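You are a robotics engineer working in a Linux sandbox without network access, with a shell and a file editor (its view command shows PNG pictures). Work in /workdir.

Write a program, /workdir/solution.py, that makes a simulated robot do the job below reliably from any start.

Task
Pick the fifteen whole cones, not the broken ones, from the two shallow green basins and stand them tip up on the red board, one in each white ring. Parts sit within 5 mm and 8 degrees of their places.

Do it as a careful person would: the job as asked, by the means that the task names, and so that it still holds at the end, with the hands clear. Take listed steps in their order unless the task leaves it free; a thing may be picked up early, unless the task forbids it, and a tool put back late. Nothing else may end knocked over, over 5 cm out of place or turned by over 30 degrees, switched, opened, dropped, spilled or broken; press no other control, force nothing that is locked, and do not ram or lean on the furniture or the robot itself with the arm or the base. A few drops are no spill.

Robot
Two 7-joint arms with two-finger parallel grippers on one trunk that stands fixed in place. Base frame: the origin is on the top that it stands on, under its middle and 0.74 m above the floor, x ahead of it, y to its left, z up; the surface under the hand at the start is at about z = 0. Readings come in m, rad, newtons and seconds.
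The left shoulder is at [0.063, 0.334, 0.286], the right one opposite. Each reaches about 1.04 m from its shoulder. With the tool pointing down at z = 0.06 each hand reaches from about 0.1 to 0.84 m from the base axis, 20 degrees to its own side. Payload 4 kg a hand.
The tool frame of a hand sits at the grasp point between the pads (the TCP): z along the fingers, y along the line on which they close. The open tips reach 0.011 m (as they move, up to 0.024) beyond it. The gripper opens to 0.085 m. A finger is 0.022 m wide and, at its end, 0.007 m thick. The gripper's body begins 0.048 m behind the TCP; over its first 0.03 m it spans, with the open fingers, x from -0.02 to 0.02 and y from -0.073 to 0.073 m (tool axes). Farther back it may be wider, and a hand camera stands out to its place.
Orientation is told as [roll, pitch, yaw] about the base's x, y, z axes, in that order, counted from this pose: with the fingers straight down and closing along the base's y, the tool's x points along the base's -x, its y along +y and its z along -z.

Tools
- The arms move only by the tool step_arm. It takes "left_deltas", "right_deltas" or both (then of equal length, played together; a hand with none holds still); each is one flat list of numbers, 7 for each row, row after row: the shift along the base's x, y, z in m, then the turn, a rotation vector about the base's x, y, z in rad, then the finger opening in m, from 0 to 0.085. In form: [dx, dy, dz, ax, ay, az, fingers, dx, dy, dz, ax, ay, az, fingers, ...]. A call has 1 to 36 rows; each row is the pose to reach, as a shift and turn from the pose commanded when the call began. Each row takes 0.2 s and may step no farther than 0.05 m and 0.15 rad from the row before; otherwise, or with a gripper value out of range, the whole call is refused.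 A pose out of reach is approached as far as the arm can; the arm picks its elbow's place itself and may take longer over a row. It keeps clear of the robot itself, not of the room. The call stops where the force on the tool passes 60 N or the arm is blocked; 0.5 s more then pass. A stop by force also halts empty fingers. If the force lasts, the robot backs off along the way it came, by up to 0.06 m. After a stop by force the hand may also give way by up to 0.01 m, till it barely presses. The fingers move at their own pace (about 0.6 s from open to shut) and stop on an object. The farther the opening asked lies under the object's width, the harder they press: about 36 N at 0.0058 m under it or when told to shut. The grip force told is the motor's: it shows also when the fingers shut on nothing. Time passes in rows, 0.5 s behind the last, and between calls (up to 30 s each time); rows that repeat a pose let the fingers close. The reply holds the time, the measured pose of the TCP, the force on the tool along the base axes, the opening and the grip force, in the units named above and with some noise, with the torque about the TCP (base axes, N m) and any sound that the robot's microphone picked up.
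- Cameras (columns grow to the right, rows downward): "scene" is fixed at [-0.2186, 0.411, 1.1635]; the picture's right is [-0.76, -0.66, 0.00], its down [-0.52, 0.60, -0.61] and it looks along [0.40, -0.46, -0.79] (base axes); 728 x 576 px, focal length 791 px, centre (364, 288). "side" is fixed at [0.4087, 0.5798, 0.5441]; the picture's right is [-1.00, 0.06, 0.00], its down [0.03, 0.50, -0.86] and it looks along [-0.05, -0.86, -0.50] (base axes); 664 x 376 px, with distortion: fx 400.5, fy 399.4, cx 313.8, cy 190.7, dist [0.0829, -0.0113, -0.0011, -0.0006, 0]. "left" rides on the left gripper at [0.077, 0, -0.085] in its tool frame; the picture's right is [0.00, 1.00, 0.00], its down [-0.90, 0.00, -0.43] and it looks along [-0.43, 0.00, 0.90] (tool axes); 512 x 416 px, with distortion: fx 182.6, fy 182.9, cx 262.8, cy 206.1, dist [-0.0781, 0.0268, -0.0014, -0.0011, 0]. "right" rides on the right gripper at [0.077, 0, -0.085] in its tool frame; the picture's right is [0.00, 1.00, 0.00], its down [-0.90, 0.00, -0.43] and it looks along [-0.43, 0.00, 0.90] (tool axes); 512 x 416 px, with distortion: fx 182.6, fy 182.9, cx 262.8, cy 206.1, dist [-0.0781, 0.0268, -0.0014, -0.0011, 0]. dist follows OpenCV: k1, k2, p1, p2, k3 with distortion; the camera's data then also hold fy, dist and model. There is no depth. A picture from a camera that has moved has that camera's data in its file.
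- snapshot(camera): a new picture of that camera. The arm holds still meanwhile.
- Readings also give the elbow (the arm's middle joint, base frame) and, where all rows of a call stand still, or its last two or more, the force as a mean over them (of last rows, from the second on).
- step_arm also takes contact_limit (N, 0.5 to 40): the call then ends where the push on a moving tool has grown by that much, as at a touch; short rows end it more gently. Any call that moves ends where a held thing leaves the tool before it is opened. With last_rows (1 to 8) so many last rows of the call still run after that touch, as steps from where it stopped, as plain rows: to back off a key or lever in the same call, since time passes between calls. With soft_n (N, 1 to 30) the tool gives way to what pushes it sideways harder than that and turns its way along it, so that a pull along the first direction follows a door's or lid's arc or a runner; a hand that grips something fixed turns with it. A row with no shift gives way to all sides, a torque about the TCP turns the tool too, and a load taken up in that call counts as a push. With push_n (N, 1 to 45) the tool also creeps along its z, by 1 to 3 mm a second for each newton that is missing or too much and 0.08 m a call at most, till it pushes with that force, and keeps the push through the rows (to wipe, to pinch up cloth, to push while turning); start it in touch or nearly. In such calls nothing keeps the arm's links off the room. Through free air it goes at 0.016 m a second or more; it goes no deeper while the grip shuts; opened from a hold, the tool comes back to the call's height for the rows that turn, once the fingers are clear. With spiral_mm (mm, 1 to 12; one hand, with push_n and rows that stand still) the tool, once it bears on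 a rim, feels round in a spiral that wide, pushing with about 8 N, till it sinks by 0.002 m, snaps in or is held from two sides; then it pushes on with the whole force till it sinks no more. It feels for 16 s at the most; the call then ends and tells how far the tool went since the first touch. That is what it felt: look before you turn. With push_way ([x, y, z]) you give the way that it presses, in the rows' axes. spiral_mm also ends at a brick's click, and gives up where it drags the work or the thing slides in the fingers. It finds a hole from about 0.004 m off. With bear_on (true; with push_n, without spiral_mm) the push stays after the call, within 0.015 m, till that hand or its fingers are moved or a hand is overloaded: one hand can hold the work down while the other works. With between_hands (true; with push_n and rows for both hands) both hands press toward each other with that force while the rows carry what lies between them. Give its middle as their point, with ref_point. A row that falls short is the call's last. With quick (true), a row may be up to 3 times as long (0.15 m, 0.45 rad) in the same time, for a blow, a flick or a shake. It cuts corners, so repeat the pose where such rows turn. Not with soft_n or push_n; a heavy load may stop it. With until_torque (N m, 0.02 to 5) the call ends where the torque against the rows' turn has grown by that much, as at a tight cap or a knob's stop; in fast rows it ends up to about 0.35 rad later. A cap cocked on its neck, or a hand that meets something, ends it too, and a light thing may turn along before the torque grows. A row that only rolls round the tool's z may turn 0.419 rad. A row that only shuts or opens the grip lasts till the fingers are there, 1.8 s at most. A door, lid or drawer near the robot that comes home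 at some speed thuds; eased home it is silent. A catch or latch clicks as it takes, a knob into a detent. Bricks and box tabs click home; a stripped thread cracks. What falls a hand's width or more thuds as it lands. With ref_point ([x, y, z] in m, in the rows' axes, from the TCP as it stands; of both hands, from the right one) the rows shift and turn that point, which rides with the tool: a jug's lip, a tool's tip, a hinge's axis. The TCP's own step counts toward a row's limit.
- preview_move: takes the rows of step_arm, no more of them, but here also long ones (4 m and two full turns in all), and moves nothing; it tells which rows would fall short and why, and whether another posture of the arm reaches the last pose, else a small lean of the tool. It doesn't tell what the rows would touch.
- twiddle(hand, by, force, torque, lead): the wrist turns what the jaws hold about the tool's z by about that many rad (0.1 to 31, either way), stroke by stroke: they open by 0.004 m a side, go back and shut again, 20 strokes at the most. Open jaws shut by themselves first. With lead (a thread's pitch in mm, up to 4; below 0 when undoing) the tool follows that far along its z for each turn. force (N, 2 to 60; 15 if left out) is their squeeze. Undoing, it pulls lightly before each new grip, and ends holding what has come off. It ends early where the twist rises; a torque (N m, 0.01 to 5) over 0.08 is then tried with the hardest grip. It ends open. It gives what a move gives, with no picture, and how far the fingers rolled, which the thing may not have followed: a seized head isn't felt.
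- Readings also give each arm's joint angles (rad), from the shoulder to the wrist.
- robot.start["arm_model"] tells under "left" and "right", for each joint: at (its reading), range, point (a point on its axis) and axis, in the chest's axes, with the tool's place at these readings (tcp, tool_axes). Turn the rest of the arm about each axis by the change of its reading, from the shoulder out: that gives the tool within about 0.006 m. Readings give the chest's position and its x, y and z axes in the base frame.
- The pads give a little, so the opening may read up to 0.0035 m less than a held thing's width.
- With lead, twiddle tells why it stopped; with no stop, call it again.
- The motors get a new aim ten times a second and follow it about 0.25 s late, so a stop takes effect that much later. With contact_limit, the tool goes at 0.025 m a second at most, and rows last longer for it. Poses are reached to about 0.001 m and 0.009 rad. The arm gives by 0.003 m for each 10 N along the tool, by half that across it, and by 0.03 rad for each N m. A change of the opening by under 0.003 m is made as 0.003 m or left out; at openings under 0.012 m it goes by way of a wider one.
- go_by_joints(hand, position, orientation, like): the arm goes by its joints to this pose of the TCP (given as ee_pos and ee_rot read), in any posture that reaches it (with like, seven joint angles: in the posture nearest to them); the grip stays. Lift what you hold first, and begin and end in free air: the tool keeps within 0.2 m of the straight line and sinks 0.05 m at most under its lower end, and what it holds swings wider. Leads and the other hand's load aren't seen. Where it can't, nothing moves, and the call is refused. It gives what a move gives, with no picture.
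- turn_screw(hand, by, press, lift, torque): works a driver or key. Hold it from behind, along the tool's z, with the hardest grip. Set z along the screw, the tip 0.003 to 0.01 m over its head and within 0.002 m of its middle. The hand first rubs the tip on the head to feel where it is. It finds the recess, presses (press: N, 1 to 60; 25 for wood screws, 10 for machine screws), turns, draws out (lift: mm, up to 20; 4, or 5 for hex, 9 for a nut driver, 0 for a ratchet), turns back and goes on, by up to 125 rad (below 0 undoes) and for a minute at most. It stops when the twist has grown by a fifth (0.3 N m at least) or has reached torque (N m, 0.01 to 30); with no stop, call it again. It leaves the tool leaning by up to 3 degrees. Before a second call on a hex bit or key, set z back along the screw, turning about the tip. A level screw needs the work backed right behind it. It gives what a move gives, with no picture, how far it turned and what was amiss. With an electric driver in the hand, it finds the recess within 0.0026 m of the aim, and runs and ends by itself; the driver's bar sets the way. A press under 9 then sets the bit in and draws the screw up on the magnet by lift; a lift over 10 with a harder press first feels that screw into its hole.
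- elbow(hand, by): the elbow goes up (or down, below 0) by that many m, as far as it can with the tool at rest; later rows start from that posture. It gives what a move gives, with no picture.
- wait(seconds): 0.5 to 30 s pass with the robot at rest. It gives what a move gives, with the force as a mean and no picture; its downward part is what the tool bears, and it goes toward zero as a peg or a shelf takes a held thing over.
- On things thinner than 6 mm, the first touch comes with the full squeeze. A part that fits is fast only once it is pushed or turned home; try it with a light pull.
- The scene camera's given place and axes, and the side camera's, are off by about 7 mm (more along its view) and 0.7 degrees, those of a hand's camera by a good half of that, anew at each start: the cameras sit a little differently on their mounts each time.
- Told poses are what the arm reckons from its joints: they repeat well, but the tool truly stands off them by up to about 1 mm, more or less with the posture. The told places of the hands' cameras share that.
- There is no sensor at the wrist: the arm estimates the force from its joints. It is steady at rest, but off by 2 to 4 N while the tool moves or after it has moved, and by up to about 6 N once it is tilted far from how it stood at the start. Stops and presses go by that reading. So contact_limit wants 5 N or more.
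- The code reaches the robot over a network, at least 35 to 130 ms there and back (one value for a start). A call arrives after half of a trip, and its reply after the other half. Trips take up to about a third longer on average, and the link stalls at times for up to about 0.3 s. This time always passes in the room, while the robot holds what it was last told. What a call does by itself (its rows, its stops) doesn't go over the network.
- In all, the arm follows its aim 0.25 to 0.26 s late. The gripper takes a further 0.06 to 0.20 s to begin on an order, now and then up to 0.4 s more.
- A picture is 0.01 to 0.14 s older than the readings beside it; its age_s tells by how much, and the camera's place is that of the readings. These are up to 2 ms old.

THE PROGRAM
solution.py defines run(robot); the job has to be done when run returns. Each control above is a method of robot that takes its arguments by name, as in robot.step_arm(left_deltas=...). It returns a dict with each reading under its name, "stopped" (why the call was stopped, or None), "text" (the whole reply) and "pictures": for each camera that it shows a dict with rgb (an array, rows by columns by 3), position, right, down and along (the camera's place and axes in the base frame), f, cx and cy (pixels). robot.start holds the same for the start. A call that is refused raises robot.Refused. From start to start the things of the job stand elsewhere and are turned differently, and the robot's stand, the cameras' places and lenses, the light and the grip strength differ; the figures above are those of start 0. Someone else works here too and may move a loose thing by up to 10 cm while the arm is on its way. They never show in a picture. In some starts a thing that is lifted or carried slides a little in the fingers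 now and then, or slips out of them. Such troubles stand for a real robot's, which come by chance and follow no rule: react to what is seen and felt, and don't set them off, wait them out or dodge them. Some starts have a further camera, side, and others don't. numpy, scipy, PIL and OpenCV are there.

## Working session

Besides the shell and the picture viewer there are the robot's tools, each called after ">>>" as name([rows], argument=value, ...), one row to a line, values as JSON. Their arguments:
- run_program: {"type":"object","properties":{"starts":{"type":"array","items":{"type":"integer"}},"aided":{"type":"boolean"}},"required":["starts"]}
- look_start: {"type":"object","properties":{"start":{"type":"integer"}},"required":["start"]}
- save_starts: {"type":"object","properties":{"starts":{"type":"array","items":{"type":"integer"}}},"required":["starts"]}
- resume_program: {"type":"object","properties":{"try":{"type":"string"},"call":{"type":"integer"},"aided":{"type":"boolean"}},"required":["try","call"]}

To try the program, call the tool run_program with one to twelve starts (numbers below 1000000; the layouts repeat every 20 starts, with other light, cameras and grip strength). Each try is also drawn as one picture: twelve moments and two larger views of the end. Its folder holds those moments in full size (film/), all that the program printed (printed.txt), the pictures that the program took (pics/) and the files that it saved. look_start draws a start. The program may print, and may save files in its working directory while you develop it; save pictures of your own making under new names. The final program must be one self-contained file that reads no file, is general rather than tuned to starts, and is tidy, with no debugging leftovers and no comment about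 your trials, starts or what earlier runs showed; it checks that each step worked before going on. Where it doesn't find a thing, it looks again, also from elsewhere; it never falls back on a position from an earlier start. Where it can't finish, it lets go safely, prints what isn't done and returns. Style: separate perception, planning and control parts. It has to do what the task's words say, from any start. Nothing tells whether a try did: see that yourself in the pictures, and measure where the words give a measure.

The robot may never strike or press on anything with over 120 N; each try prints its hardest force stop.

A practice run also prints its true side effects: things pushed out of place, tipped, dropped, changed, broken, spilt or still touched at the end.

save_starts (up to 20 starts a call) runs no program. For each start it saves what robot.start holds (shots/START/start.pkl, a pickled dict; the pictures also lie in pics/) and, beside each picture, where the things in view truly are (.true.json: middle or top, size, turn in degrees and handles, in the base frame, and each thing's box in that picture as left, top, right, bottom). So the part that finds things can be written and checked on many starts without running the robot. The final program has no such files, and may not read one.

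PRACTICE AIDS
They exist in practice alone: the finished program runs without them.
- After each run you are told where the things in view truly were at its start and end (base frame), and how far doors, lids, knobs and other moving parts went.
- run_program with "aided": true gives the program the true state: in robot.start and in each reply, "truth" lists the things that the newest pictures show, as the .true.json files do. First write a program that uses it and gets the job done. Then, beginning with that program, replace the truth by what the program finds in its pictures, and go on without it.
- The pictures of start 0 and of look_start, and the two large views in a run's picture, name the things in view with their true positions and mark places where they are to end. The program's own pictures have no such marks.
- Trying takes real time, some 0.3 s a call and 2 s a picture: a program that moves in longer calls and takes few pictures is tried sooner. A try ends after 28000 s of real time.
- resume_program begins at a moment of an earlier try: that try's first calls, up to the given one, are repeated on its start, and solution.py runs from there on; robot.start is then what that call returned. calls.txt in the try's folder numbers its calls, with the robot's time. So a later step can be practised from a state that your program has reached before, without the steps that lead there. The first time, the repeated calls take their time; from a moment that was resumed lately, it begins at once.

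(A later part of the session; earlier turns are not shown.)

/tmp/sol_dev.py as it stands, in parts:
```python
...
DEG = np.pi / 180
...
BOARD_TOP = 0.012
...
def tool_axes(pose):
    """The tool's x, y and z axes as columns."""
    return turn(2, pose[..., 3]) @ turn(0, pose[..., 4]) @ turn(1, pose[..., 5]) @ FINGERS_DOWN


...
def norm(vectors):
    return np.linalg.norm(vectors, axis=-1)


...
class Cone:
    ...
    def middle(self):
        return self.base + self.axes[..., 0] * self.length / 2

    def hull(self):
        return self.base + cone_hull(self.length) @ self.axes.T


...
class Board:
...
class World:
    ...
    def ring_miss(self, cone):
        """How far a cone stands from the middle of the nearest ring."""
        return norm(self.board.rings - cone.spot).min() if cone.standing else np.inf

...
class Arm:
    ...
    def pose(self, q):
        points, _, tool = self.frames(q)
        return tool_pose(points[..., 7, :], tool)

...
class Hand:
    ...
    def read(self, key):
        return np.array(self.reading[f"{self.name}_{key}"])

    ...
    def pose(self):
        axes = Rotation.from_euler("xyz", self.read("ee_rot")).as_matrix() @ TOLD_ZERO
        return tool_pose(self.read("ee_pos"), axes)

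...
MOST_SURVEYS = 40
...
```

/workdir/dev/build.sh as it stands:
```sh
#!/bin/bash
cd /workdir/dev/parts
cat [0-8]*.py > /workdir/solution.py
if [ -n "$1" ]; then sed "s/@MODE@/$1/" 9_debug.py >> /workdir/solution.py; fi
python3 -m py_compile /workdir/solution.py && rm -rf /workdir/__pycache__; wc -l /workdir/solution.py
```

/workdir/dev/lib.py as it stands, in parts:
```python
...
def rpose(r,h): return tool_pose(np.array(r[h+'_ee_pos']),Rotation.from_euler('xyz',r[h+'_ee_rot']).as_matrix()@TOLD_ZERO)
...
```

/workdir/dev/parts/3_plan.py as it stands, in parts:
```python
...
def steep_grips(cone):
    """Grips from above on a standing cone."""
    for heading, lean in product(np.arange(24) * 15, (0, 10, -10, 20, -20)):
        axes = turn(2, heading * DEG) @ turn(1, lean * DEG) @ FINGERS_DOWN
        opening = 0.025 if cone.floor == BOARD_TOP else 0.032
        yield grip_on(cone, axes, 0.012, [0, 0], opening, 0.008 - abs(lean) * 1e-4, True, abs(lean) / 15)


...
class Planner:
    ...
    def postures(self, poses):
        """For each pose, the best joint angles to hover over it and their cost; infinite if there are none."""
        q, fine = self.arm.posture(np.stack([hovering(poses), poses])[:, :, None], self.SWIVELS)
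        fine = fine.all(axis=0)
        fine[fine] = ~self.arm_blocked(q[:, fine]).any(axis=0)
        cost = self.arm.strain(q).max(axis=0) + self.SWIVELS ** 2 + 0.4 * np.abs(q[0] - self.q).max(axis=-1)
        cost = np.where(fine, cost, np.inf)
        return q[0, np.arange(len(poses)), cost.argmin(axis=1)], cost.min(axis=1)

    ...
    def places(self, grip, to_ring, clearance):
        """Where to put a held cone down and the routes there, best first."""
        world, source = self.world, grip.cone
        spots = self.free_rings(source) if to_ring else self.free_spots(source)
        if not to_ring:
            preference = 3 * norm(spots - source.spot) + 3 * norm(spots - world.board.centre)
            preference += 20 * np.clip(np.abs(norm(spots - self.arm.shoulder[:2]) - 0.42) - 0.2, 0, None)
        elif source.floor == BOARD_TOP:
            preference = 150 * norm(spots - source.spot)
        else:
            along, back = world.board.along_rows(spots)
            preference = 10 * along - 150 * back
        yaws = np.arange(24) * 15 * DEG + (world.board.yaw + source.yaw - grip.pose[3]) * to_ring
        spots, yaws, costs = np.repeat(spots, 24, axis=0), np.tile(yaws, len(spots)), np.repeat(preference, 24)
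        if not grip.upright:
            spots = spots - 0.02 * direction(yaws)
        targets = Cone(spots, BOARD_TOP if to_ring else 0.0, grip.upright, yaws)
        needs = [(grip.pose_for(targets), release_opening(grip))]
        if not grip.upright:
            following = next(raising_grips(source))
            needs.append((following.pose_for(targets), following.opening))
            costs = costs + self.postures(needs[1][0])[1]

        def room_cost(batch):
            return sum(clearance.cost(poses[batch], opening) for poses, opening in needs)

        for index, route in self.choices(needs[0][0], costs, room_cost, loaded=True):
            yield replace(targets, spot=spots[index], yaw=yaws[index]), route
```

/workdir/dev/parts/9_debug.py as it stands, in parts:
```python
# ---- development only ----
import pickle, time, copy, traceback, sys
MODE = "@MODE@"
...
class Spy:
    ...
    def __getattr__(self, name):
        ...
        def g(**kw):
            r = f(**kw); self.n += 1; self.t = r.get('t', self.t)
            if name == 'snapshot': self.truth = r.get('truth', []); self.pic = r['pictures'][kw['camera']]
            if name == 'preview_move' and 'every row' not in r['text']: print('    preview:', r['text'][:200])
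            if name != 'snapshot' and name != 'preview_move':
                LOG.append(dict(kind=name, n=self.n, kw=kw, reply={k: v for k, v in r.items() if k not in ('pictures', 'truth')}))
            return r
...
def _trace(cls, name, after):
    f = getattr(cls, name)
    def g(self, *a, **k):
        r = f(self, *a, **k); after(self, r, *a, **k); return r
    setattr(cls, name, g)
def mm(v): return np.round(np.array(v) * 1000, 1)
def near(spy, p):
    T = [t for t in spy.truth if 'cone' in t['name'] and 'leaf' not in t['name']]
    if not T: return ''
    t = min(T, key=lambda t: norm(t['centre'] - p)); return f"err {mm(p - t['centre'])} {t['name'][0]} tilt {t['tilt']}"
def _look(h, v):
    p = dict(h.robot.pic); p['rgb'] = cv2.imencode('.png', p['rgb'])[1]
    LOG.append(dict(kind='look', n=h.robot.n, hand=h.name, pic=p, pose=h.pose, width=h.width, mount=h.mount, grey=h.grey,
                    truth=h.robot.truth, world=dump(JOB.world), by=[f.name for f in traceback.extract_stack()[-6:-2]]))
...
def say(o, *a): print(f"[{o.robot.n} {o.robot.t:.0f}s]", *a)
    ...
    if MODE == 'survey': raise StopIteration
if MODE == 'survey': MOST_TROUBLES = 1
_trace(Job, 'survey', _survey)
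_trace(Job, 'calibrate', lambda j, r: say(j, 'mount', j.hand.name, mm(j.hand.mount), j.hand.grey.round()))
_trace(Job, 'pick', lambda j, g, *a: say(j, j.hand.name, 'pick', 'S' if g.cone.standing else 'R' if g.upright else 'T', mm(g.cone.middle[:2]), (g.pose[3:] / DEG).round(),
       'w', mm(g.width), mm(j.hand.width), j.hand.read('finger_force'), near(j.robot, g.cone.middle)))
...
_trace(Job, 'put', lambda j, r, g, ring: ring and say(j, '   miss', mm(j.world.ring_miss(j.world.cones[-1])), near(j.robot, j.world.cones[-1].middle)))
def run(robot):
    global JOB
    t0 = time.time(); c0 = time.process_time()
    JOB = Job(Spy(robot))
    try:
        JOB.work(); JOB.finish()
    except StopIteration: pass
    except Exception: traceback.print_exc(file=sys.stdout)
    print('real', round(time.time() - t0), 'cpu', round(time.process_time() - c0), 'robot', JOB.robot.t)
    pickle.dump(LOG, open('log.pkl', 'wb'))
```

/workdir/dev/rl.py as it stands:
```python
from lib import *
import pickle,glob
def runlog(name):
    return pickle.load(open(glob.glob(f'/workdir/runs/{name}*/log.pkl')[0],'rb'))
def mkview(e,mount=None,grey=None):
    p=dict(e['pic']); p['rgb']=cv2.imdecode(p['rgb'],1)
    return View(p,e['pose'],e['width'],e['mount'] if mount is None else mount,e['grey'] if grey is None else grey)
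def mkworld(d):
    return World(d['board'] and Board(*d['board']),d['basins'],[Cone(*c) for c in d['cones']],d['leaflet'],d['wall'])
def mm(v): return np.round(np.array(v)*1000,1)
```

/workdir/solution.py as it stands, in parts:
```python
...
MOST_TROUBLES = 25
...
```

```bash
cd /workdir/dev && python3 - <<'EOF'
def sub(f,a,b):
    s=open(f).read(); assert s.count(a)==1,(f,a,s.count(a)); open(f,'w').write(s.replace(a,b))
sub('parts/3_plan.py','self.SWIVELS ** 2 + 0.4 *','self.SWIVELS ** 2 + 0.25 *')
sub('parts/3_plan.py','- 0.42) - 0.2, 0, None)','- 0.45) - 0.15, 0, None)')
sub('parts/3_plan.py','True, abs(lean) / 15)','True, abs(lean) / 8)')
s=open('parts/9_debug.py').read()
i=s.index("_trace(Job, 'pick'"); j=s.index('def run(robot)')
s=s[:i]+'''def _close(h, r, g):
    say(h, h.name[0], 'pick', 'S' if g.cone.standing else 'R' if g.upright else 'T', mm(g.cone.middle[:2]), (g.pose[3:] / DEG).round(),
        'w', mm(g.width), mm(h.width), h.read('finger_force'), near(h.robot, g.cone.middle))
_trace(Hand, 'close_on', _close)
_trace(Hand, 'sink', lambda h, r, goal, beyond=0: beyond and say(h, '   down', mm(goal[:2]), (goal[3:] / DEG).round(), mm(r), 'w', mm(h.width), h.read('finger_force'), h.read('wrist_force')))
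def true_miss(spy):
    B = [t for t in spy.truth if t['name'] == 'ring board']
    if not B: return None
    rings = Board(np.array(B[0]['centre'][:2]), B[0]['yaw'] * DEG).rings
    return [round(1000 * float(norm(rings - t['centre'][:2]).min()), 1) for t in spy.truth if t['name'] == 'whole cone' and t['centre'][2] > .028]
_trace(Job, 'put', lambda j, r: j.world.cones[-1].floor == BOARD_TOP and say(j, '   miss', mm(j.world.ring_miss(j.world.cones[-1])), near(j.robot, j.world.cones[-1].middle)))
'''+s[j:]
s=s.replace("            if name == 'preview_move' and 'every row' not in r['text']: print('    preview:', r['text'][:200])\n","")
s=s.replace("            r = f(**kw); self.n += 1;","            try: r = f(**kw)\n            except self.Refused as e: print('    refused', name, str(e)[:150]); raise\n            self.n += 1;")
s=s.replace("if MODE == 'survey': MOST_TROUBLES = 1","MOST_SURVEYS = 2 if MODE == 'survey' else 8 if MODE == 'full' else MOST_SURVEYS")
s=s.replace("width=h.width,","width=h.width, load=h.grip and (h.grip.cone.hull() - h.grip.pose[:3]) @ tool_axes(h.grip.pose),")
open('parts/9_debug.py','w').write(s)
sub('rl.py',"if grey is None else grey)","if grey is None else grey,e.get('load'))")
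EOF
python3 -c "
from rl import *
L=runlog('008_start20'); print([t for e in L if e['kind']=='look' for t in e['truth'] if t['name']=='ring board'][0])"
./build.sh full
```

```text
{'name': 'ring board', 'centre': [0.345, -0.26, 0.006], 'size': [0.22, 0.14, 0.012], 'yaw': -90.0, 'tilt': 0, 'foot_top_z': [0.0, 0.012]}
1417 /workdir/solution.py
```

>>> run_program(starts=[0,28], aided=true)

```text
start 0: the program ran to its end; ended at 49 s after 27 calls; force stops 0; side effects: none; picture: runs/010_start0/film.png
truly, at the start (base frame, m): whole cone middle [0.245, 0.125, 0.01], turned -76.0 degrees; whole cone middle [0.224, 0.007, 0.01], turned -106.0 degrees; whole cone middle [0.292, 0.022, 0.01], turned 0.0 degrees; whole cone middle [0.304, -0.031, 0.01], turned 14.0 degrees; whole cone middle [0.304, 0.082, 0.01], turned 129.0 degrees; whole cone middle [0.307, 0.144, 0.01], turned -8.0 degrees; whole cone middle [0.361, 0.096, 0.01], turned -90.0 degrees; whole cone middle [0.364, 0.02, 0.01], turned 50.0 degrees; whole cone middle [0.209, -0.531, 0.01], turned -24.0 degrees; whole cone middle [0.192, -0.585, 0.01], turned -176.0 degrees; whole cone middle [0.269, -0.66, 0.01], turned 75.0 degrees; whole cone middle [0.267, -0.582, 0.01], turned 100.0 degrees; whole cone middle [0.347, -0.582, 0.01], turned 166.0 degrees; whole cone middle [0.263, -0.503, 0.01], turned -72.0 degrees; whole cone middle [0.323, -0.641, 0.01], turned 98.0 degrees; broken cone middle [0.317, -0.517, 0.012], turned 87.0 degrees
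truly, at the end (base frame, m): whole cone middle [0.245, 0.125, 0.01], turned -76.0 degrees; whole cone middle [0.224, 0.007, 0.01], turned -106.0 degrees; whole cone middle [0.292, 0.022, 0.01], turned 0.0 degrees; whole cone middle [0.304, -0.031, 0.01], turned 14.0 degrees; whole cone middle [0.304, 0.082, 0.01], turned 129.0 degrees; whole cone middle [0.307, 0.144, 0.01], turned -8.0 degrees; whole cone middle [0.361, 0.096, 0.01], turned -90.0 degrees; whole cone middle [0.364, 0.02, 0.01], turned 50.0 degrees; whole cone middle [0.209, -0.531, 0.01], turned -24.0 degrees; whole cone middle [0.192, -0.585, 0.01], turned -176.0 degrees; whole cone middle [0.269, -0.66, 0.01], turned 75.0 degrees; whole cone middle [0.267, -0.582, 0.01], turned 100.0 degrees; whole cone middle [0.347, -0.582, 0.01], turned 166.0 degrees; whole cone middle [0.263, -0.503, 0.01], turned -72.0 degrees; whole cone middle [0.323, -0.641, 0.01], turned 98.0 degrees; shallow basin middle [0.285, 0.058, 0.021], turned 99.0 degrees
[15 34s] mount right [ 0.2  5.  -3.  -7.   4.9  1.1] [ 93.  98. 101.]
[27 49s] survey [ 345.5 -258.3] 90.1 [[285.3, 59.6], [269.2, -579.2]] 0.549 whole 15 broken 3 standing 0 []
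Traceback (most recent call last):
  File "solution.py", line 1413, in run
    JOB.work(); JOB.finish()
    ~~~~~~~~^^
  File "solution.py", line 1335, in work
    if not self.move_all():
           ~~~~~~~~~~~~~^^
  File "solution.py", line 1321, in move_all
    if not self.move_one():
           ~~~~~~~~~~~~~^^
  File "solution.py", line 1302, in move_one
    for grip, route in planner.picks(cone, family, to_ring):
                       ~~~~~~~~~~~~~^^^^^^^^^^^^^^^^^^^^^^^
  File "solution.py", line 928, in picks
    onward = copy(self)
TypeError: 'module' object is not callable. Did you mean: 'copy.copy(...)'?
real 37 cpu 7 robot 48.8

start 28: the program ran to its end; ended at 52 s after 30 calls; force stops 0; side effects: none; picture: runs/010_start28/film.png
truly, at the start (base frame, m): whole cone middle [0.274, -0.02, 0.01], turned -97.0 degrees; whole cone middle [0.211, -0.122, 0.01], turned -127.0 degrees; whole cone middle [0.279, -0.133, 0.01], turned -21.0 degrees; whole cone middle [0.271, -0.186, 0.01], turned -7.0 degrees; whole cone middle [0.313, -0.081, 0.01], turned 108.0 degrees; whole cone middle [0.338, -0.024, 0.01], turned -29.0 degrees; whole cone middle [0.371, -0.089, 0.01], turned -112.0 degrees; whole cone middle [0.346, -0.161, 0.01], turned 29.0 degrees; whole cone middle [0.239, -0.668, 0.01], turned -35.0 degrees; whole cone middle [0.212, -0.717, 0.01], turned 173.0 degrees; whole cone middle [0.272, -0.806, 0.01], turned 63.0 degrees; whole cone middle [0.286, -0.729, 0.01], turned 89.0 degrees; whole cone middle [0.365, -0.745, 0.01], turned 154.0 degrees; whole cone middle [0.298, -0.651, 0.01], turned -84.0 degrees; whole cone middle [0.329, -0.798, 0.01], turned 86.0 degrees; broken cone middle [0.229, -0.779, 0.012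], turned 65.0 degrees
truly, at the end (base frame, m): whole cone middle [0.274, -0.02, 0.01], turned -97.0 degrees; whole cone middle [0.211, -0.122, 0.01], turned -127.0 degrees; whole cone middle [0.279, -0.133, 0.01], turned -21.0 degrees; whole cone middle [0.271, -0.186, 0.01], turned -7.0 degrees; whole cone middle [0.313, -0.081, 0.01], turned 108.0 degrees; whole cone middle [0.338, -0.024, 0.01], turned -29.0 degrees; whole cone middle [0.371, -0.089, 0.01], turned -112.0 degrees; whole cone middle [0.346, -0.161, 0.01], turned 29.0 degrees; whole cone middle [0.239, -0.668, 0.01], turned -35.0 degrees; whole cone middle [0.212, -0.717, 0.01], turned 173.0 degrees; whole cone middle [0.272, -0.806, 0.01], turned 63.0 degrees; whole cone middle [0.286, -0.729, 0.01], turned 89.0 degrees; whole cone middle [0.365, -0.745, 0.01], turned 154.0 degrees; whole cone middle [0.298, -0.651, 0.01], turned -84.0 degrees; whole cone middle [0.329, -0.798, 0.01], turned 86.0 degrees; broken cone middle [0.348, -0.675, 0.012], turned 76.0 degrees
[18 38s] mount right [-4.4 -5.8  3.1  3.  -2.5  7.3] [95. 92. 84.]
[30 52s] survey [ 293.9 -407.9] 90.0 [[287.8, -726.5], [285.1, -95.1]] 0.473 whole 15 broken 3 standing 0 []
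Traceback (most recent call last):
  File "solution.py", line 1413, in run
    JOB.work(); JOB.finish()
    ~~~~~~~~^^
  File "solution.py", line 1335, in work
    if not self.move_all():
           ~~~~~~~~~~~~~^^
  File "solution.py", line 1321, in move_all
    if not self.move_one():
           ~~~~~~~~~~~~~^^
  File "solution.py", line 1302, in move_one
    for grip, route in planner.picks(cone, family, to_ring):
                       ~~~~~~~~~~~~~^^^^^^^^^^^^^^^^^^^^^^^
  File "solution.py", line 928, in picks
    onward = copy(self)
TypeError: 'module' object is not callable. Did you mean: 'copy.copy(...)'?
real 37 cpu 6 robot 52.2
```

```bash
cd /workdir/dev && sed -i 's/import pickle, time, copy, traceback, sys/import pickle, time, traceback, sys/' parts/9_debug.py && ./build.sh full
```

```text
1417 /workdir/solution.py
```

>>> run_program(starts=[0], aided=true)

```text
start 0: the program ran to its end; ended at 1534 s after 761 calls; force stops 0; side effects: none; picture: runs/011_start0/film.png
truly, at the start (base frame, m): whole cone middle [0.245, 0.125, 0.01], turned -76.0 degrees; whole cone middle [0.224, 0.007, 0.01], turned -106.0 degrees; whole cone middle [0.292, 0.022, 0.01], turned 0.0 degrees; whole cone middle [0.304, -0.031, 0.01], turned 14.0 degrees; whole cone middle [0.304, 0.082, 0.01], turned 129.0 degrees; whole cone middle [0.307, 0.144, 0.01], turned -8.0 degrees; whole cone middle [0.361, 0.096, 0.01], turned -90.0 degrees; whole cone middle [0.364, 0.02, 0.01], turned 50.0 degrees; whole cone middle [0.209, -0.531, 0.01], turned -24.0 degrees; whole cone middle [0.192, -0.585, 0.01], turned -176.0 degrees; whole cone middle [0.269, -0.66, 0.01], turned 75.0 degrees; whole cone middle [0.267, -0.582, 0.01], turned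 100.0 degrees; whole cone middle [0.347, -0.582, 0.01], turned 166.0 degrees; whole cone middle [0.263, -0.503, 0.01], turned -72.0 degrees; whole cone middle [0.323, -0.641, 0.01], turned 98.0 degrees; broken cone middle [0.317, -0.517, 0.012], turned 87.0 degrees
truly, at the end (base frame, m): whole cone middle [0.306, -0.219, 0.033], turned 60.0 degrees; whole cone middle [0.385, -0.34, 0.033], turned 45.0 degrees; whole cone middle [0.343, -0.3, 0.033], turned 61.0 degrees; whole cone middle [0.385, -0.178, 0.033], turned 105.0 degrees; whole cone middle [0.385, -0.26, 0.033], turned -133.0 degrees; whole cone middle [0.305, -0.339, 0.033], turned 121.0 degrees; whole cone middle [0.306, -0.298, 0.033], turned 14.0 degrees; whole cone middle [0.345, -0.258, 0.033], turned 104.0 degrees; whole cone middle [0.345, -0.219, 0.033], turned -74.0 degrees; whole cone middle [0.385, -0.219, 0.033], turned 74.0 degrees; whole cone middle [0.306, -0.179, 0.033], turned -29.0 degrees; whole cone middle [0.345, -0.181, 0.033], turned -74.0 degrees; whole cone middle [0.384, -0.3, 0.033], turned 107.0 degrees; whole cone middle [0.345, -0.338, 0.033], turned -107.0 degrees; whole cone middle [0.305, -0.26, 0.033], turned -106.0 degrees; broken cone middle [0.316, -0.517, 0.012], turned 112.0 degrees
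3.7, 60.7], [268.3, -579.7]] 0.55 whole 14 broken 3 standing 14 [2.7, 0.6, 2.2, 2.1, 2.5, 3.3, 2.6, 3.6, 2.0, 2.1, 0.9, 1.9, 2.9, 0.6]
[624 1295s] r pick S [ 305.6 -256. ] [75.  0. -0.] w 16.5 16.8 21.2 err [0.6 1.  0. ] w tilt 0
[628 1303s]    down [ 305.5 -258.2] [90.  0. -0.] -0.4 w 16.8 20.9 [ 0.3 -0.5  0.2]
[631 1305s]    miss 1.8 err [0.3 0.1 0. ] w tilt 0
[636 1313s] r pick S [ 306.4 -216.3] [105.   0.  -0.] w 16.5 15.9 17.6 err [0.4 1.7 0. ] w tilt 0
[640 1320s]    down [ 305.6 -218.1] [120.   0.  -0.] 0.1 w 15.9 17.3 [-0.2 -1.2  1.3]
[643 1323s]    miss 1.6 err [1.  1.4 0. ] w tilt 0
[655 1340s] survey [ 345.1 -258. ] 90.1 [[283.7, 60.6], [268.0, -579.6]] 0.55 whole 15 broken 3 standing 14 [2.2, 0.8, 2.7, 2.6, 1.8, 2.5, 2.3, 1.2, 2.0, 0.9, 1.8, 2.1, 0.8, 2.8]
[660 1355s] r pick R [463.4 -37. ] [164.   0.  40.] w 14.6 14.0 20.1 err [-0.6  2.  -0.9] w tilt 99
[664 1370s]    down [ 465.7 -139.3] [105.   0. -59.] 0.7 w 14.0 19.8 [ 2.2  0.2 -0.1]
[679 1402s] mount left [ 3.  -5.4  8.2  0.1  0.1  3.7] [108. 113. 114.]
[684 1412s] l pick S [ 346.1 -295.8] [-135.    0.   -0.] w 16.5 16.4 20.5 err [1.1 2.2 0. ] w tilt 0
[688 1420s]    down [ 345.4 -298.7] [-120.    0.   -0.] 0.0 w 16.4 21.0 [-1.1  2.3  2.4]
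[691 1423s]    miss 1.9 err [0.7 2.5 0. ] w tilt 0
Looking again: a cone has turned up where there was none.
[706 1441s] survey [ 345.5 -259.2] 90.1 [[283.9, 59.7], [268.9, -579.6]] 0.551 whole 15 broken 3 standing 15 [2.6, 2.4, 2.1, 0.7, 2.7, 3.0, 1.0, 0.9, 1.8, 2.7, 2.4, 0.3, 2.0, 2.7, 98.7]
[710 1453s] l pick S [ 387.5 -295.5] [-120.    0.   -0.] w 16.5 16.4 17.7 err [1.5 2.5 0. ] w tilt 0
[714 1461s]    down [ 385.  -298.6] [-105.    0.   -0.] -0.2 w 16.4 17.4 [-1.4  2.2  4. ]
[717 1464s]    miss 1.6 err [0.8 1.  0. ] w tilt 0
[722 1473s] l pick S [ 460.5 -116.2] [-120.    0.   -0.] w 16.3 16.4 17.9 err [0.5 1.8 0. ] w tilt 0
[726 1482s]    down [ 306.2 -338.7] [180.   0.  -0.] 0.0 w 16.4 18.0 [-0.8  2.1  2.3]
[729 1484s]    miss 2.0 err [2.1 1.5 0. ] w tilt 0
[734 1493s] l pick S [ 344.  -259.3] [165.   0.  -0.] w 16.5 17.2 19.2 err [-0.   0.7  0. ] w tilt 0
[738 1501s]    down [ 345.8 -258.8] [180.   0.  -0.] -0.5 w 17.2 20.3 [-2.4  3.   4.7]
[741 1503s]    miss 2.4 err [2.3 0.8 0. ] w tilt 0
[753 1522s] survey [ 345.4 -259. ] 90.2 [[283.9, 59.7], [268.9, -579.6]] 0.551 whole 15 broken 3 standing 15 [1.6, 2.4, 2.9, 2.2, 0.4, 2.7, 2.9, 0.8, 1.2, 2.4, 2.5, 1.7, 0.2, 2.2, 2.5]
15 of 15 whole cones stand in their rings.
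real 1119 cpu 108 robot 1533.5
```

```bash
cd /workdir && cut -c1-170 runs/011_start0/printed.txt | sed 's/  */ /g' | head -135
```

```text
[15 35s] mount right [-0.2 5. -2.2 -6.9 5. 1.1] [ 93. 98. 101.]
[27 49s] survey [ 345.1 -258.1] 90.1 [[285.6, 59.7], [269.2, -579.4]] 0.548 whole 15 broken 3 standing 0 []
[31 63s] r pick R [224.3 9.5] [74. 0. 40.] w 14.6 14.0 20.9 err [0.3 2.5 0.1] w tilt 99
[35 79s] down [ 391. -117.2] [120. 0. -59.] 2.0 w 14.0 20.4 [2.8 2. 0.9]
[42 91s] r pick S [381.1 -96.9] [150. 0. 0.] w 16.3 15.9 17.0 err [1.1 1.1 0. ] w tilt 0
[46 100s] down [ 385.4 -338.1] [90. 0. 0.] 0.4 w 15.9 17.8 [-1.6 1.3 1.8]
[49 103s] miss 3.8 err [0.6 2.4 0. ] w tilt 0
[54 110s] r pick S [ 386.6 -334.7] [90. 0. 0.] w 16.5 15.9 17.1 err [0.6 2.3 0. ] w tilt 0
[58 118s] down [ 385.3 -338.2] [75. 0. 0.] 0.4 w 15.9 17.1 [-0.4 0. 1.7]
[61 121s] miss 0.4 err [0.7 1.5 0. ] w tilt 0
[66 131s] r pick R [ 347.5 -579.6] [-14. 0. 35.] w 14.6 14.0 17.5 err [0.5 2.4 0.1] w tilt 99
[70 146s] down [ 460. -380.8] [ 90. 0. -64.] 0.5 w 14.0 17.3 [-0.1 1. 4.5]
[78 160s] r pick S [ 460.2 -357.4] [150. 0. -0.] w 16.3 16.8 18.0 err [1.2 1.6 0. ] w tilt 0
[83 169s] down [ 385.5 -297.9] [165. 0. -0.] -0.8 w 16.8 17.8 [-1. 0.3 3. ]
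[86 172s] miss 2.9 err [1.7 1.9 0. ] w tilt 0
[91 189s] r pick R [304.7 84.2] [-51. 0. 35.] w 14.6 14.4 20.3 err [0.7 2.2 0.1] w tilt 99
[95 202s] down [ 460. -175.7] [-90. -0. -64.] -0.3 w 14.4 19.6 [0.4 0.4 3.4]
[103 215s] r pick S [ 461.1 -196.5] [-120. -0. -0.] w 16.3 16.8 17.3 err [1.1 2.5 0. ] w tilt 0
[107 224s] down [ 385.5 -258. ] [-150. -0. -0.] -0.4 w 16.8 17.3 [ 0.7 -2. 3.1]
[110 226s] miss 1.1 err [0.8 2.9 0. ] w tilt 0
[116 242s] r pick R [ 192.3 -582.5] [ 3. 0. 40.] w 14.6 14.4 21.1 err [ 0.3 1.5 -0.9] w tilt 99
[120 258s] down [ 460. -380.2] [ 90. -0. -59.] 0.1 w 14.4 19.9 [0.2 1.3 0.4]
[128 270s] r pick S [ 460.4 -357. ] [150. 0. -0.] w 16.3 16.8 17.4 err [1.4 1. 0. ] w tilt 0
[133 280s] down [ 385.6 -218. ] [165. 0. -0.] 0.0 w 16.8 17.7 [-0.9 0. 0.9]
[136 283s] miss 2.8 err [1.2 1.6 0. ] w tilt 0
Looking again: a cone has turned up where there was none.
[152 313s] survey [ 345.1 -258.1] 90.1 [[284.3, 60.0], [268.3, -579.8]] 0.548 whole 14 broken 4 standing 3 [0.6, 2.9, 2.9]
[157 328s] r pick T [302.6 -29. ] [13. -6. -0.] w 19.0 20.0 17.8 err [-0.4 1. -0.9] w tilt 99
[160 338s] down [ 412.8 -105.2] [-46. -6. -0.] 0.1 w 20.0 17.0 [-0.7 -0.3 1.4]
[168 349s] r pick T [400.5 -93. ] [-43. 0. -0.] w 19.0 19.2 17.6 err [ 0.5 2. -0.9] w tilt 99
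[171 358s] down [ 429.9 -108. ] [-45. -0. -0.] -0.1 w 19.2 17.7 [-0.6 -0.3 1.3]
[179 374s] r pick R [419.5 -97.4] [136. 0. 40.] w 14.6 13.2 17.9 err [-0.5 2.6 -0.9] w tilt 99
[183 388s] down [ 445.7 -119.4] [105. -0. -59.] 2.1 w 13.2 17.7 [ 1.7 -0.1 -0.3]
[191 402s] r pick S [441. -96.3] [150. -0. -0.] w 16.3 15.9 17.1 err [1. 1.7 0. ] w tilt 0
[195 411s] down [ 385.4 -178.4] [105. -0. -0.] -0.1 w 15.9 17.1 [-0.7 -0.9 -0.2]
[198 414s] miss 1.4 err [0.4 0.8 0. ] w tilt 0
[203 421s] r pick S [ 387.5 -218.3] [90. 0. -0.] w 16.5 15.9 17.2 err [0.5 0.7 0. ] w tilt 0
[208 432s] down [ 385. -218.5] [75. 0. -0.] 0.4 w 15.9 17.1 [-1.3 -0.3 0.6]
[211 434s] miss 0.4 err [0.3 0.2 0. ] w tilt 0
[216 447s] r pick T [ 261.3 -499.7] [-72. -0. 15.] w 19.0 19.2 17.8 err [-0.7 3.3 -0.9] w tilt 99
[219 457s] down [ 409.5 -402.1] [60. -0. 15.] 0.8 w 19.2 17.5 [-0.6 -0.4 5.4]
[227 472s] r pick R [ 402.2 -416.3] [-122. 0. 40.] w 14.6 15.6 17.9 err [ 0.2 -0.3 -0.9] w tilt 99
[231 487s] down [ 445.7 -437.2] [-105. -0. -59.] -0.9 w 15.6 18.0 [ 1. -0.3 3.3]
[239 500s] r pick S [ 440.8 -456.3] [180. 0. 0.] w 16.3 16.8 18.2 err [0.8 1.7 0. ] w tilt 0
[244 511s] down [ 345.6 -337.9] [-180. 0. 0.] -0.1 w 16.8 17.1 [ 0.1 -0.2 -0.2]
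[247 514s] miss 2.6 err [0.5 2.4 0. ] w tilt 0
[252 527s] r pick T [290.2 24. ] [-0. 0. -0.] w 19.0 19.2 20.9 err [-0.8 2. -0.9] w tilt 99
[255 537s] down [ 432.1 -105. ] [-30. 0. -0.] 0.3 w 19.2 20.5 [-1.4 -0.4 4.8]
[263 553s] r pick R [419.6 -95.8] [152. 0. 40.] w 14.6 14.0 17.9 err [-0.4 2.2 0.1] w tilt 99
[267 568s] down [445.7 -79.3] [105. -0. -59.] 1.4 w 14.0 17.8 [ 1.6 0.8 -0.8]
[275 580s] r pick S [440.9 -55.7] [150. -0. -0.] w 16.3 16.8 20.6 err [0.9 1.3 0. ] w tilt 0
[280 591s] down [ 345.4 -298.1] [90. -0. -0.] -0.1 w 16.8 20.8 [-0.9 -0.2 0.1]
[283 593s] miss 2.0 err [0.5 1.7 0. ] w tilt 0
[289 606s] r pick T [363.2 21.7] [-132. 11. 0.] w 19.0 19.6 17.6 err [ 0.2 1.7 -0.9] w tilt 99
[292 616s] down [ 435.3 -100.1] [148. 11. 0.] 0.4 w 19.6 17.9 [ 0. -0.2 1.7]
[300 630s] r pick R [419.9 -94.2] [153. 0. 35.] w 14.6 15.2 18.0 err [ 0.9 1.8 -0.9] w tilt 99
[304 644s] down [ 460. -320.7] [ 90. -0. -64.] -0.0 w 15.2 17.8 [-0.1 1. 3.2]
[312 657s] r pick S [ 460.9 -297.5] [150. 0. -0.] w 16.3 16.8 17.4 err [0.9 1.5 0. ] w tilt 0
[317 667s] down [ 345.6 -258.3] [150. 0. -0.] -0.5 w 16.8 17.4 [-1. -0.9 2.1]
[320 670s] miss 2.4 err [0.6 2.1 0. ] w tilt 0
[325 683s] r pick T [ 206.6 -528.7] [-23. -0. 15.] w 19.0 19.2 17.9 err [-1.4 2.3 -0.9] w tilt 99
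[328 693s] down [ 409.5 -401.7] [60. -0. 15.] -0.2 w 19.2 17.6 [-0.9 0.6 3.3]
[336 707s] r pick R [ 401.5 -418.4] [-120. 0. 40.] w 14.6 15.2 19.6 err [ 0.5 -0.4 0.1] w tilt 99
[340 722s] down [ 445.7 -436.8] [-105. -0. -59.] -0.2 w 15.2 20.1 [1.1 0.8 0.9]
[348 735s] r pick S [ 440.5 -456.1] [180. 0. 0.] w 16.3 16.8 16.9 err [1.5 1.9 0. ] w tilt 0
[353 745s] down [ 345.7 -218. ] [-150. 0. 0.] -0.3 w 16.8 21.1 [-0.5 -1.1 4. ]
[356 748s] miss 2.0 err [0.7 2.9 0. ] w tilt 0
[361 763s] r pick T [ 266.5 -580.5] [-79. 0. 15.] w 19.0 19.2 16.9 err [-0.5 1.5 -0.9] w tilt 99
[364 773s] down [ 387.9 -406. ] [-45. -0. 15.] 0.5 w 19.2 16.9 [0.1 0.5 0.3]
[372 785s] r pick R [ 401.8 -418.8] [-46. 0. 40.] w 14.6 15.2 18.5 err [ 0.8 1.2 -0.9] w tilt 99
 refused go_by_joints it found no way there; nothing moved
 refused go_by_joints it found no way there; nothing moved
 refused go_by_joints it found no way there; nothing moved
 refused go_by_joints it found no way there; nothing moved
 refused go_by_joints it found no way there; nothing moved
 refused go_by_joints it found no way there; nothing moved
Looking again: there is no way to a place for the cone.
[385 805s] survey [ 345.2 -258.2] 90.1 [[283.7, 60.7], [268.3, -579.8]] 0.55 whole 14 broken 3 standing 9 [0.4, 0.9, 2.7, 2.3, 3.0, 1.6, 3.5, 2.6, 2.5]
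[388 822s] down [ 465.7 -316.9] [-105. -0. -59.] -1.2 w 15.2 18.6 [-0.3 0.4 3.3]
[396 834s] r pick S [ 346.7 -254.4] [-120. 0. -0.] w 16.5 16.8 17.7 err [0.7 3.6 0. ] w tilt 0
[401 843s] down [ 345.5 -258.1] [-135. 0. -0.] -0.3 w 16.8 18.0 [-0.6 -0.1 1.1]
[404 846s] miss 1.6 err [0.7 2.1 0. ] w tilt 0
[409 854s] r pick S [ 460.7 -336.4] [-120. 0. -0.] w 16.3 16.8 17.6 err [0.7 2.6 0. ] w tilt 0
[414 864s] down [ 345.2 -178.1] [-90. 0. -0.] -0.4 w 16.8 17.4 [-0.7 0.2 5.1]
[417 867s] miss 0.3 err [0.4 2.8 0. ] w tilt 0
[422 878s] r pick T [359.8 99.8] [-89. 6. -0.] w 19.0 19.6 18.0 err [-0.2 2.8 -0.9] w tilt 99
[425 887s] down [ 408.6 -106.6] [-134. 6. -0.] -0.1 w 19.6 17.7 [-1.7 -0.6 1.4]
[433 906s] r pick R [420.6 -97.3] [46. 0. 40.] w 14.6 13.6 17.4 err [1.6 2.7 0.1] w tilt 99
[437 921s] down [ 465.7 -179.5] [105. -0. -59.] 2.6 w 13.6 18.3 [ 1.3 -0.1 -0.5]
[445 934s] r pick S [ 460.9 -156.3] [150. -0. -0.] w 16.3 16.4 17.9 err [0.9 0.7 0. ] w tilt 0
[450 945s] down [ 305.2 -298.3] [60. -0. -0.] 0.4 w 16.4 17.1 [-0.5 0. 0.6]
[453 948s] miss 1.8 err [-0.1 1.3 0. ] w tilt 0
[458 962s] r pick T [ 322.1 -639.8] [-82. 0. 0.] w 19.0 19.2 17.2 err [ 0.1 1.2 -0.9] w tilt 99
[461 972s] down [ 456.4 -464.8] [-75. 0. 0.] 0.2 w 19.2 17.4 [-0.6 0. 0. ]
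[469 984s] r pick R [ 460.7 -479.2] [-75. 0. 40.] w 14.6 15.2 19.3 err [1.7 0.8 0.1] w tilt 99
[473 999s] down [ 465.7 -417. ] [-105. -0. -59.] 0.0 w 15.2 18.9 [2.1 2.4 4.8]
[481 1012s] r pick S [ 461.5 -436.5] [180. 0. 0.] w 16.3 16.8 17.4 err [1.5 1.5 0. ] w tilt 0
[486 1023s] down [ 306. -258.] [165. 0. 0.] -0.4 w 16.8 18.1 [-1.2 -0.7 -0.4]
[489 1026s] miss 2.9 err [1.9 1.2 0. ] w tilt 0
[494 1033s] r pick S [ 343.9 -336.3] [150. 0. -0.] w 16.5 16.8 18.1 err [-0.1 1.7 0. ] w tilt 0
[499 1043s] down [ 345.5 -338.2] [165. 0. -0.] 0.0 w 16.8 17.1 [-1.5 -1. 0.8]
[502 1046s] miss 3.3 err [1.5 1.4 0. ] w tilt 0
[507 1053s] r pick S [ 348.9 -336.5] [165. 0. -0.] w 16.5 16.8 17.3 err [1.9 1.5 0. ] w tilt 0
[512 1062s] down [ 345.7 -338.1] [150. 0. -0.] -0.2 w 16.8 17.9 [-1.5 -0.6 1.3]
[515 1065s] miss 1.5 err [0.5 1.4 0. ] w tilt 0
[521 1078s] r pick T [243.3 129.3] [-75. 0. -0.] w 19.0 19.2 17.4 err [-0.7 3.3 -0.9] w tilt 99
[524 1088s] down [ 410.1 -108. ] [-135. -0. -0.] -0.1 w 19.2 18.1 [-0.7 -0.7 0.6]
[532 1105s] r pick R [420.1 -96.7] [47. 0. 40.] w 14.6 12.8 17.7 err [3.1 2.3 0.1] w tilt 99
[536 1120s] down [ 465.7 -179.4] [105. 0. -59.] 3.6 w 12.8 17.2 [ 1.4 0.8 -0.3]
[544 1133s] r pick S [ 460.5 -155.8] [150. -0. -0.] w 16.3 16.8 18.1 err [1.5 1.2 0. ] w tilt 0
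[549 1143s] down [ 305.4 -218.6] [90. -0. -0.] -0.1 w 16.8 17.7 [ 0.8 -0.1 0. ]
[552 1146s] miss 2.2 err [0.3 1.6 0. ] w tilt 0
[557 1160s] r pick T [ 268.2 -659.1] [-105. 0. 0.] w 19.0 19.2 17.2 err [-0.8 0.9 -0.9] w tilt 99
[560 1170s] down [ 436.4 -424.8] [-75. -0. -0.] -0.6 w 19.2 17.3 [-0.7 -0.5 3. ]
[568 1183s] r pick R [ 441.4 -439.4] [-73. 0. 40.] w 14.6 14.9 19.7 err [1.4 0.6 0.1] w tilt 99
[572 1197s] down [ 465.7 -377. ] [-105. -0. -59.] -0.6 w 14.9 19.3 [ 1.4 -0.5 4. ]
[580 1210s] r pick S [ 461. -398.] [180. 0. 0.] w 16.3 16.8 20.7 err [1. 1. 0.] w tilt 0
[585 1221s] down [ 305.4 -178.1] [-105. 0. 0.] -0.6 w 16.8 20.4 [-0.5 -1.1 1. ]
[588 1223s] miss 2.3 err [1. 2.6 0. ] w tilt 0
[593 1234s] r pick T [304.7 146.9] [-7. 6. -0.] w 19.0 19.2 17.5 err [-0.3 1.9 -0.9] w tilt 99
[596 1244s] down [472.5 -45.7] [-14. 6. -0.] -0.5 w 19.2 17.3 [-1.4 -1.8 2.4]
[604 1259s] r pick R [459.8 -37.7] [166. 0. 40.] w 14.6 12.4 5.1 err [-0.2 1.3 -0.9] w tilt 99
Looking again: the right hand was stopped on its way (stopped in row 4 (right hand): the held thing left the tool; the commanded pose is now the measured one).
[619 1280s] survey [ 345.2 -258.2] 90.1 [[283.7, 60.7], [268.3, -579.7]] 0.55 whole 14 broken 3 standing 14 [2.7, 0.6, 2.2, 2.1, 2.5, 3.3, 2.6, 3.6, 2.0, 2.1, 0.9, 1.9, 2
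[624 1295s] r pick S [ 305.6 -256. ] [75. 0. -0.] w 16.5 16.8 21.2 err [0.6 1. 0. ] w tilt 0
[628 1303s] down [ 305.5 -258.2] [90. 0. -0.] -0.4 w 16.8 20.9 [ 0.3 -0.5 0.2]
[631 1305s] miss 1.8 err [0.3 0.1 0. ] w tilt 0
[636 1313s] r pick S [ 306.4 -216.3] [105. 0. -0.] w 16.5 15.9 17.6 err [0.4 1.7 0. ] w tilt 0
[640 1320s] down [ 305.6 -218.1] [120. 0. -0.] 0.1 w 15.9 17.3 [-0.2 -1.2 1.3]
[643 1323s] miss 1.6 err [1. 1.4 0. ] w tilt 0
[655 1340s] survey [ 345.1 -258. ] 90.1 [[283.7, 60.6], [268.0, -579.6]] 0.55 whole 15 broken 3 standing 14 [2.2, 0.8, 2.7, 2.6, 1.8, 2.5, 2.3, 1.2, 2.0, 0.9, 1.8, 2.1, 0
[660 1355s] r pick R [463.4 -37. ] [164. 0. 40.] w 14.6 14.0 20.1 err [-0.6 2. -0.9] w tilt 99
[664 1370s] down [ 465.7 -139.3] [105. 0. -59.] 0.7 w 14.0 19.8 [ 2.2 0.2 -0.1]
[679 1402s] mount left [ 3. -5.4 8.2 0.1 0.1 3.7] [108. 113. 114.]
[684 1412s] l pick S [ 346.1 -295.8] [-135. 0. -0.] w 16.5 16.4 20.5 err [1.1 2.2 0. ] w tilt 0
```

View /workdir/runs/011_start0/film.png

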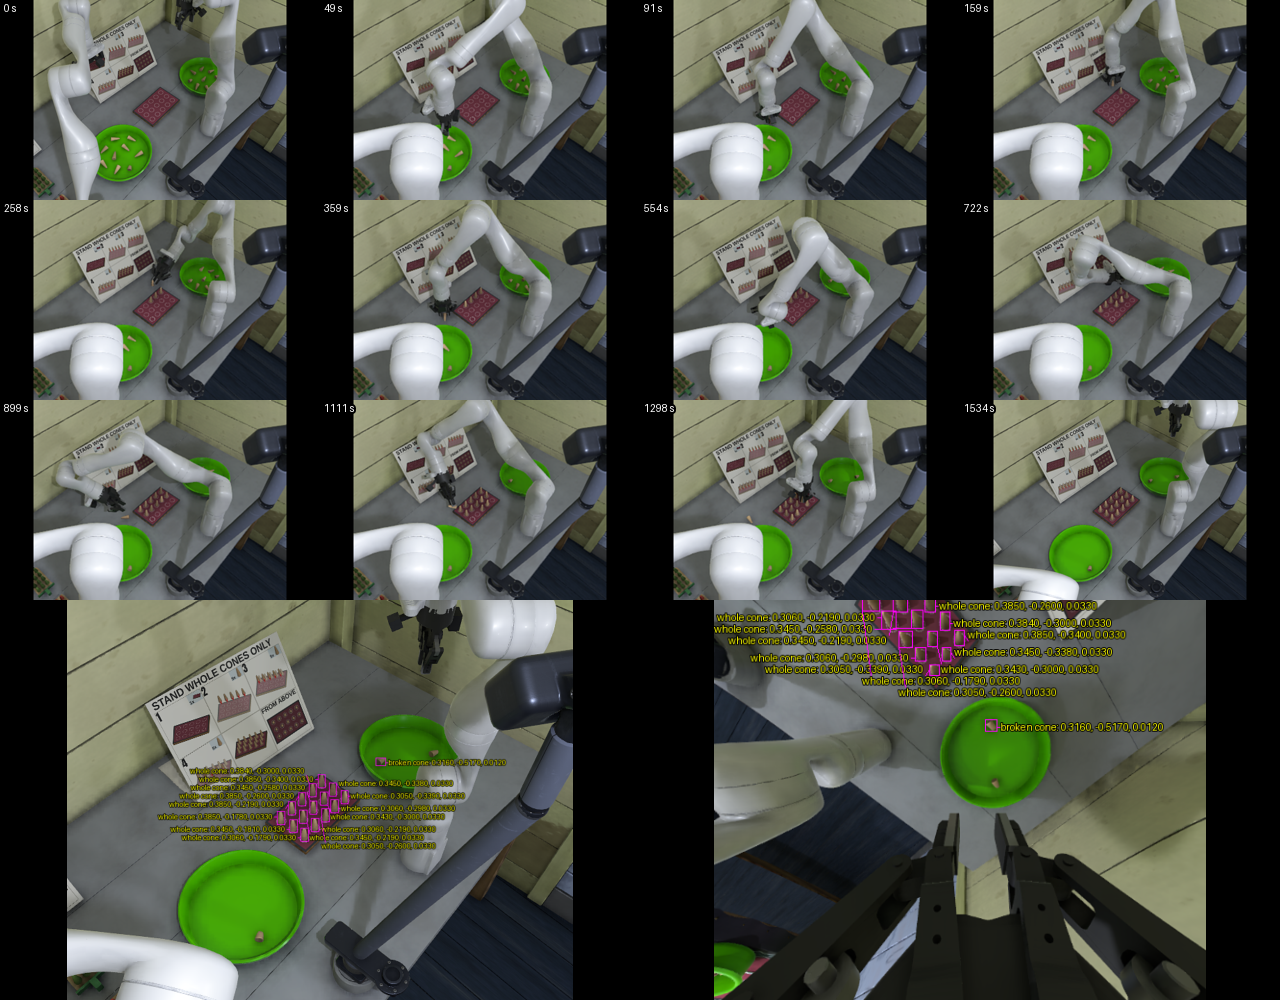

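```bash
cd /workdir/dev && cat > t1.py <<'EOF'
from rl import *
np.set_printoptions(precision=2,suppress=True,linewidth=200)
L=runlog('011_start0'); last={}
for e in L:
    if e['kind']=='look':
        for t in e['truth']:
            if t['name'] in('shallow basin','broken cone','ring board'):
                k=(t['name'],round(t['centre'][0]*20),round(t['centre'][1]*12)); v=(t['centre'],t['yaw'],t['tilt'])
                if last.get(k)!=v: print(e['n'],t['name'],v); last[k]=v
print()
for i,e in enumerate(L):
    if 366<=e['n']<=376 and e['kind']=='go_by_joints': print(e['n'],e['kw']['position'],np.array(e['kw']['like']),np.array(e['reply']['right_joint angles']))
EOF
python3 t1.py | head -70
```

```text
5 ring board ([0.345, -0.26, 0.006], -90.0, 0)
21 broken cone ([0.317, -0.517, 0.012], 87.0, 99)
25 broken cone ([0.208, 0.082, 0.012], 124.0, 99)
27 shallow basin ([0.285, 0.058, 0.021], 99.0, 0)
114 broken cone ([0.221, -0.643, 0.012], 82.0, 99)
140 shallow basin ([0.284, 0.058, 0.021], 99.0, 0)
146 broken cone ([0.316, -0.517, 0.012], 109.0, 99)
150 broken cone ([0.207, 0.082, 0.012], 121.0, 99)
323 shallow basin ([0.268, -0.581, 0.021], 102.0, 0)
331 broken cone ([0.316, -0.517, 0.012], 110.0, 99)
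383 broken cone ([0.207, 0.082, 0.012], 130.0, 99)
385 shallow basin ([0.283, 0.059, 0.021], 99.0, 0)
464 broken cone ([0.316, -0.517, 0.012], 112.0, 99)
555 broken cone ([0.22, -0.643, 0.012], 88.0, 99)

368 [0.40604507864344297, -0.42327935818122375, 0.11] [-0.46  0.84 -0.    1.5  -0.23  1.47 -0.25] [-0.46  0.84  0.    1.5  -0.22  1.47 -0.25]
374 [0.28332158058064316, -0.19702173059677083, 0.195] [ 0.54  0.05 -0.    2.22  0.    0.87 -1.76] [ 0.41  0.05 -0.13  2.22  0.01  0.87 -1.76]
376 [0.3633215805806431, -0.19702173059677083, 0.195] [ 0.41  0.2  -0.    2.03  0.    0.91 -1.64] [ 0.42  0.2   0.02  2.03 -0.01  0.91 -1.62]
```

```bash
cd /workdir/dev && cat > t1.py <<'EOF'
from rl import *
np.set_printoptions(precision=1,suppress=True,linewidth=200)
L=runlog('011_start0')
for e in L:
    if e['kind']=='world':
        W=mkworld(e['world']); print(e['n'],[(mm(c.middle[:2]).tolist(),round(c.yaw/DEG)) for c in sorted(W.cones,key=lambda c:c.spot[1]) if not c.whole])
# pick sinks: goal vs measured
prev=None
for i,e in enumerate(L):
    if e['kind']=='look': continue
    if e['kind']=='world': continue
    if e['kind']=='step_arm' and 'contact_limit' in e['kw'] and 'right_deltas' in e['kw']:
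        rows=np.reshape(e['kw']['right_deltas'],(-1,7)); p0=rpose(prev['reply'],'right'); p1=rpose(e['reply'],'right')
        if rows[0,6]>.02 and p1[5]>.5:
            nx=L[i+1]['reply']
            print(e['n'],mm(p1[:3]),(p1[3:]/DEG),'err',mm(p1[:3]-p0[:3]-rows[-1,:3]),'F',np.array(e['reply']['right_wrist_force']),e['reply']['stopped'] and 'STOP','| after close',mm(rpose(nx,'right')[:3]-p1[:3]),np.array(nx['right_wrist_force']),nx['right_grip_width'])
    prev=e
EOF
python3 t1.py
```

```text
27 [([220.3, -641.5], 257), ([316.4, -515.4], 268), ([208.8, 82.9], 307)]
152 [([220.1, -641.8], 257), ([315.9, -515.6], 267), ([384.2, -257.2], 154), ([207.3, 83.0], 306)]
385 [([219.9, -641.9], 257), ([315.9, -515.5], 267), ([207.1, 83.3], 307)]
619 [([219.8, -642.0], 256), ([316.2, -515.5], 267), ([207.4, 83.2], 307)]
655 [([219.8, -641.9], 258), ([316.1, -515.5], 267), ([207.0, 83.1], 303)]
706 [([220.6, -643.3], 256), ([317.0, -517.3], 267), ([207.7, 82.0], 304)]
753 [([220.8, -643.1], 256), ([316.9, -517.4], 267), ([207.6, 82.1], 304)]
30 [226.1  15.4  31.2] [73.4  0.  40.1] err [ 0.  -0.1 -0.3] F [0.8 1.  0.7] None | after close [0. 0. 0.] [0.9 0.9 0.8] 0.014
65 [ 352.1 -580.3   31.8] [-14.1  -0.   35. ] err [-0.3  0.6 -0.2] F [ 3.1 -0.1  0.1] None | after close [ 0.6 -0.8  0.9] [2.5 0.3 1.7] 0.014
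90 [307.9  80.7  31.7] [-51.1   0.1  34.9] err [ 0.   0.4 -0.3] F [ 1.3  1.3 -0.9] None | after close [ 0.7 -0.1  1.2] [2.3 1.6 3.4] 0.0144
115 [ 198.6 -581.9   31.5] [ 3.2  0.  40.2] err [0.1 0.2 0. ] F [ 3.7  0.1 -1.3] None | after close [-0.3  0.1  0.3] [ 3.4  0.4 -0.3] 0.0144
178 [414.3 -94.1  27.6] [136.5  -0.3  40. ] err [-0.8 -0.9  0.1] F [-2.6  0.1  0.9] None | after close [0.2 0.8 0.7] [-1.8  0.8  0.6] 0.0132
226 [ 399.3 -421.    27. ] [-122.6   -0.    40. ] err [ 0.4  0.5 -0.5] F [-1.2  1.1 -0.3] None | after close [-0.1  0.   0.1] [-1.2  1.1 -0.4] 0.0156
262 [413.7 -92.5  27.9] [151.9   0.1  40.1] err [-0.5  0.3  0.4] F [-2.8  0.7 -0.5] None | after close [0.  0.1 0.1] [-3.7  0.2  2.4] 0.014
299 [415.2 -91.8  27.4] [152.6   0.   34.9] err [-0.3  0.1 -0.6] F [-2.9 -0.1  0.7] None | after close [0. 0. 0.] [-2.8  0.   0.9] 0.0152
335 [ 398.1 -423.    27.1] [-120.4    0.    40.3] err [-0.3  0.8 -0.4] F [-1.8  0.3 -0.5] None | after close [ 0.3 -0.5  0.1] [-1.7  0.3 -0.7] 0.0152
371 [ 405.5 -423.3   27.9] [-46.5   0.3  40. ] err [-0.5 -0.   0.4] F [ 2.9 -0.6 -0.7] None | after close [0.  0.  0.1] [ 3.  -0.6 -0.7] 0.0152
432 [424.6 -93.   27.7] [46.5  0.2 40. ] err [-0.3 -0.2  0.2] F [2.2 0.3 0.2] None | after close [ 0.   0.  -0.2] [1.8 0.1 0. ] 0.0136
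468 [ 462.9 -485.9   27. ] [-75.1   0.3  40.2] err [ 0.6 -0.7 -0.5] F [-0.1  0.2 -0.6] None | after close [-0.1 -0.1  0. ] [-0.3  0.6 -0.6] 0.0152
531 [424.9 -91.6  27.8] [47.1 -0.1 40.4] err [0.6 0.5 0.3] F [3.2 1.1 0.2] None | after close [-0.1  0.   0.1] [3.1 1.  0.1] 0.0128
567 [ 443.6 -445.4   27.8] [-72.7   0.   40.1] err [ 0.3 -0.1  0.3] F [ 1.1  0.5 -0.3] None | after close [-0.1  0.   0. ] [ 2.1  1.2 -1.5] 0.0149
603 [453.7 -36.2  27. ] [165.5   0.2  40.2] err [-0.1 -0.  -0.5] F [-3.2 -0.3  0.3] None | after close [0.5 0.4 0.3] [-3.7 -0.2  1. ] 0.0124
659 [457.4 -35.4  27.6] [163.9   0.   39.9] err [-0.1 -0.2  0.1] F [-2.9  0.5  0.1] None | after close [-0.1 -0.1  0.1] [-2.9  0.3  0.3] 0.014
```

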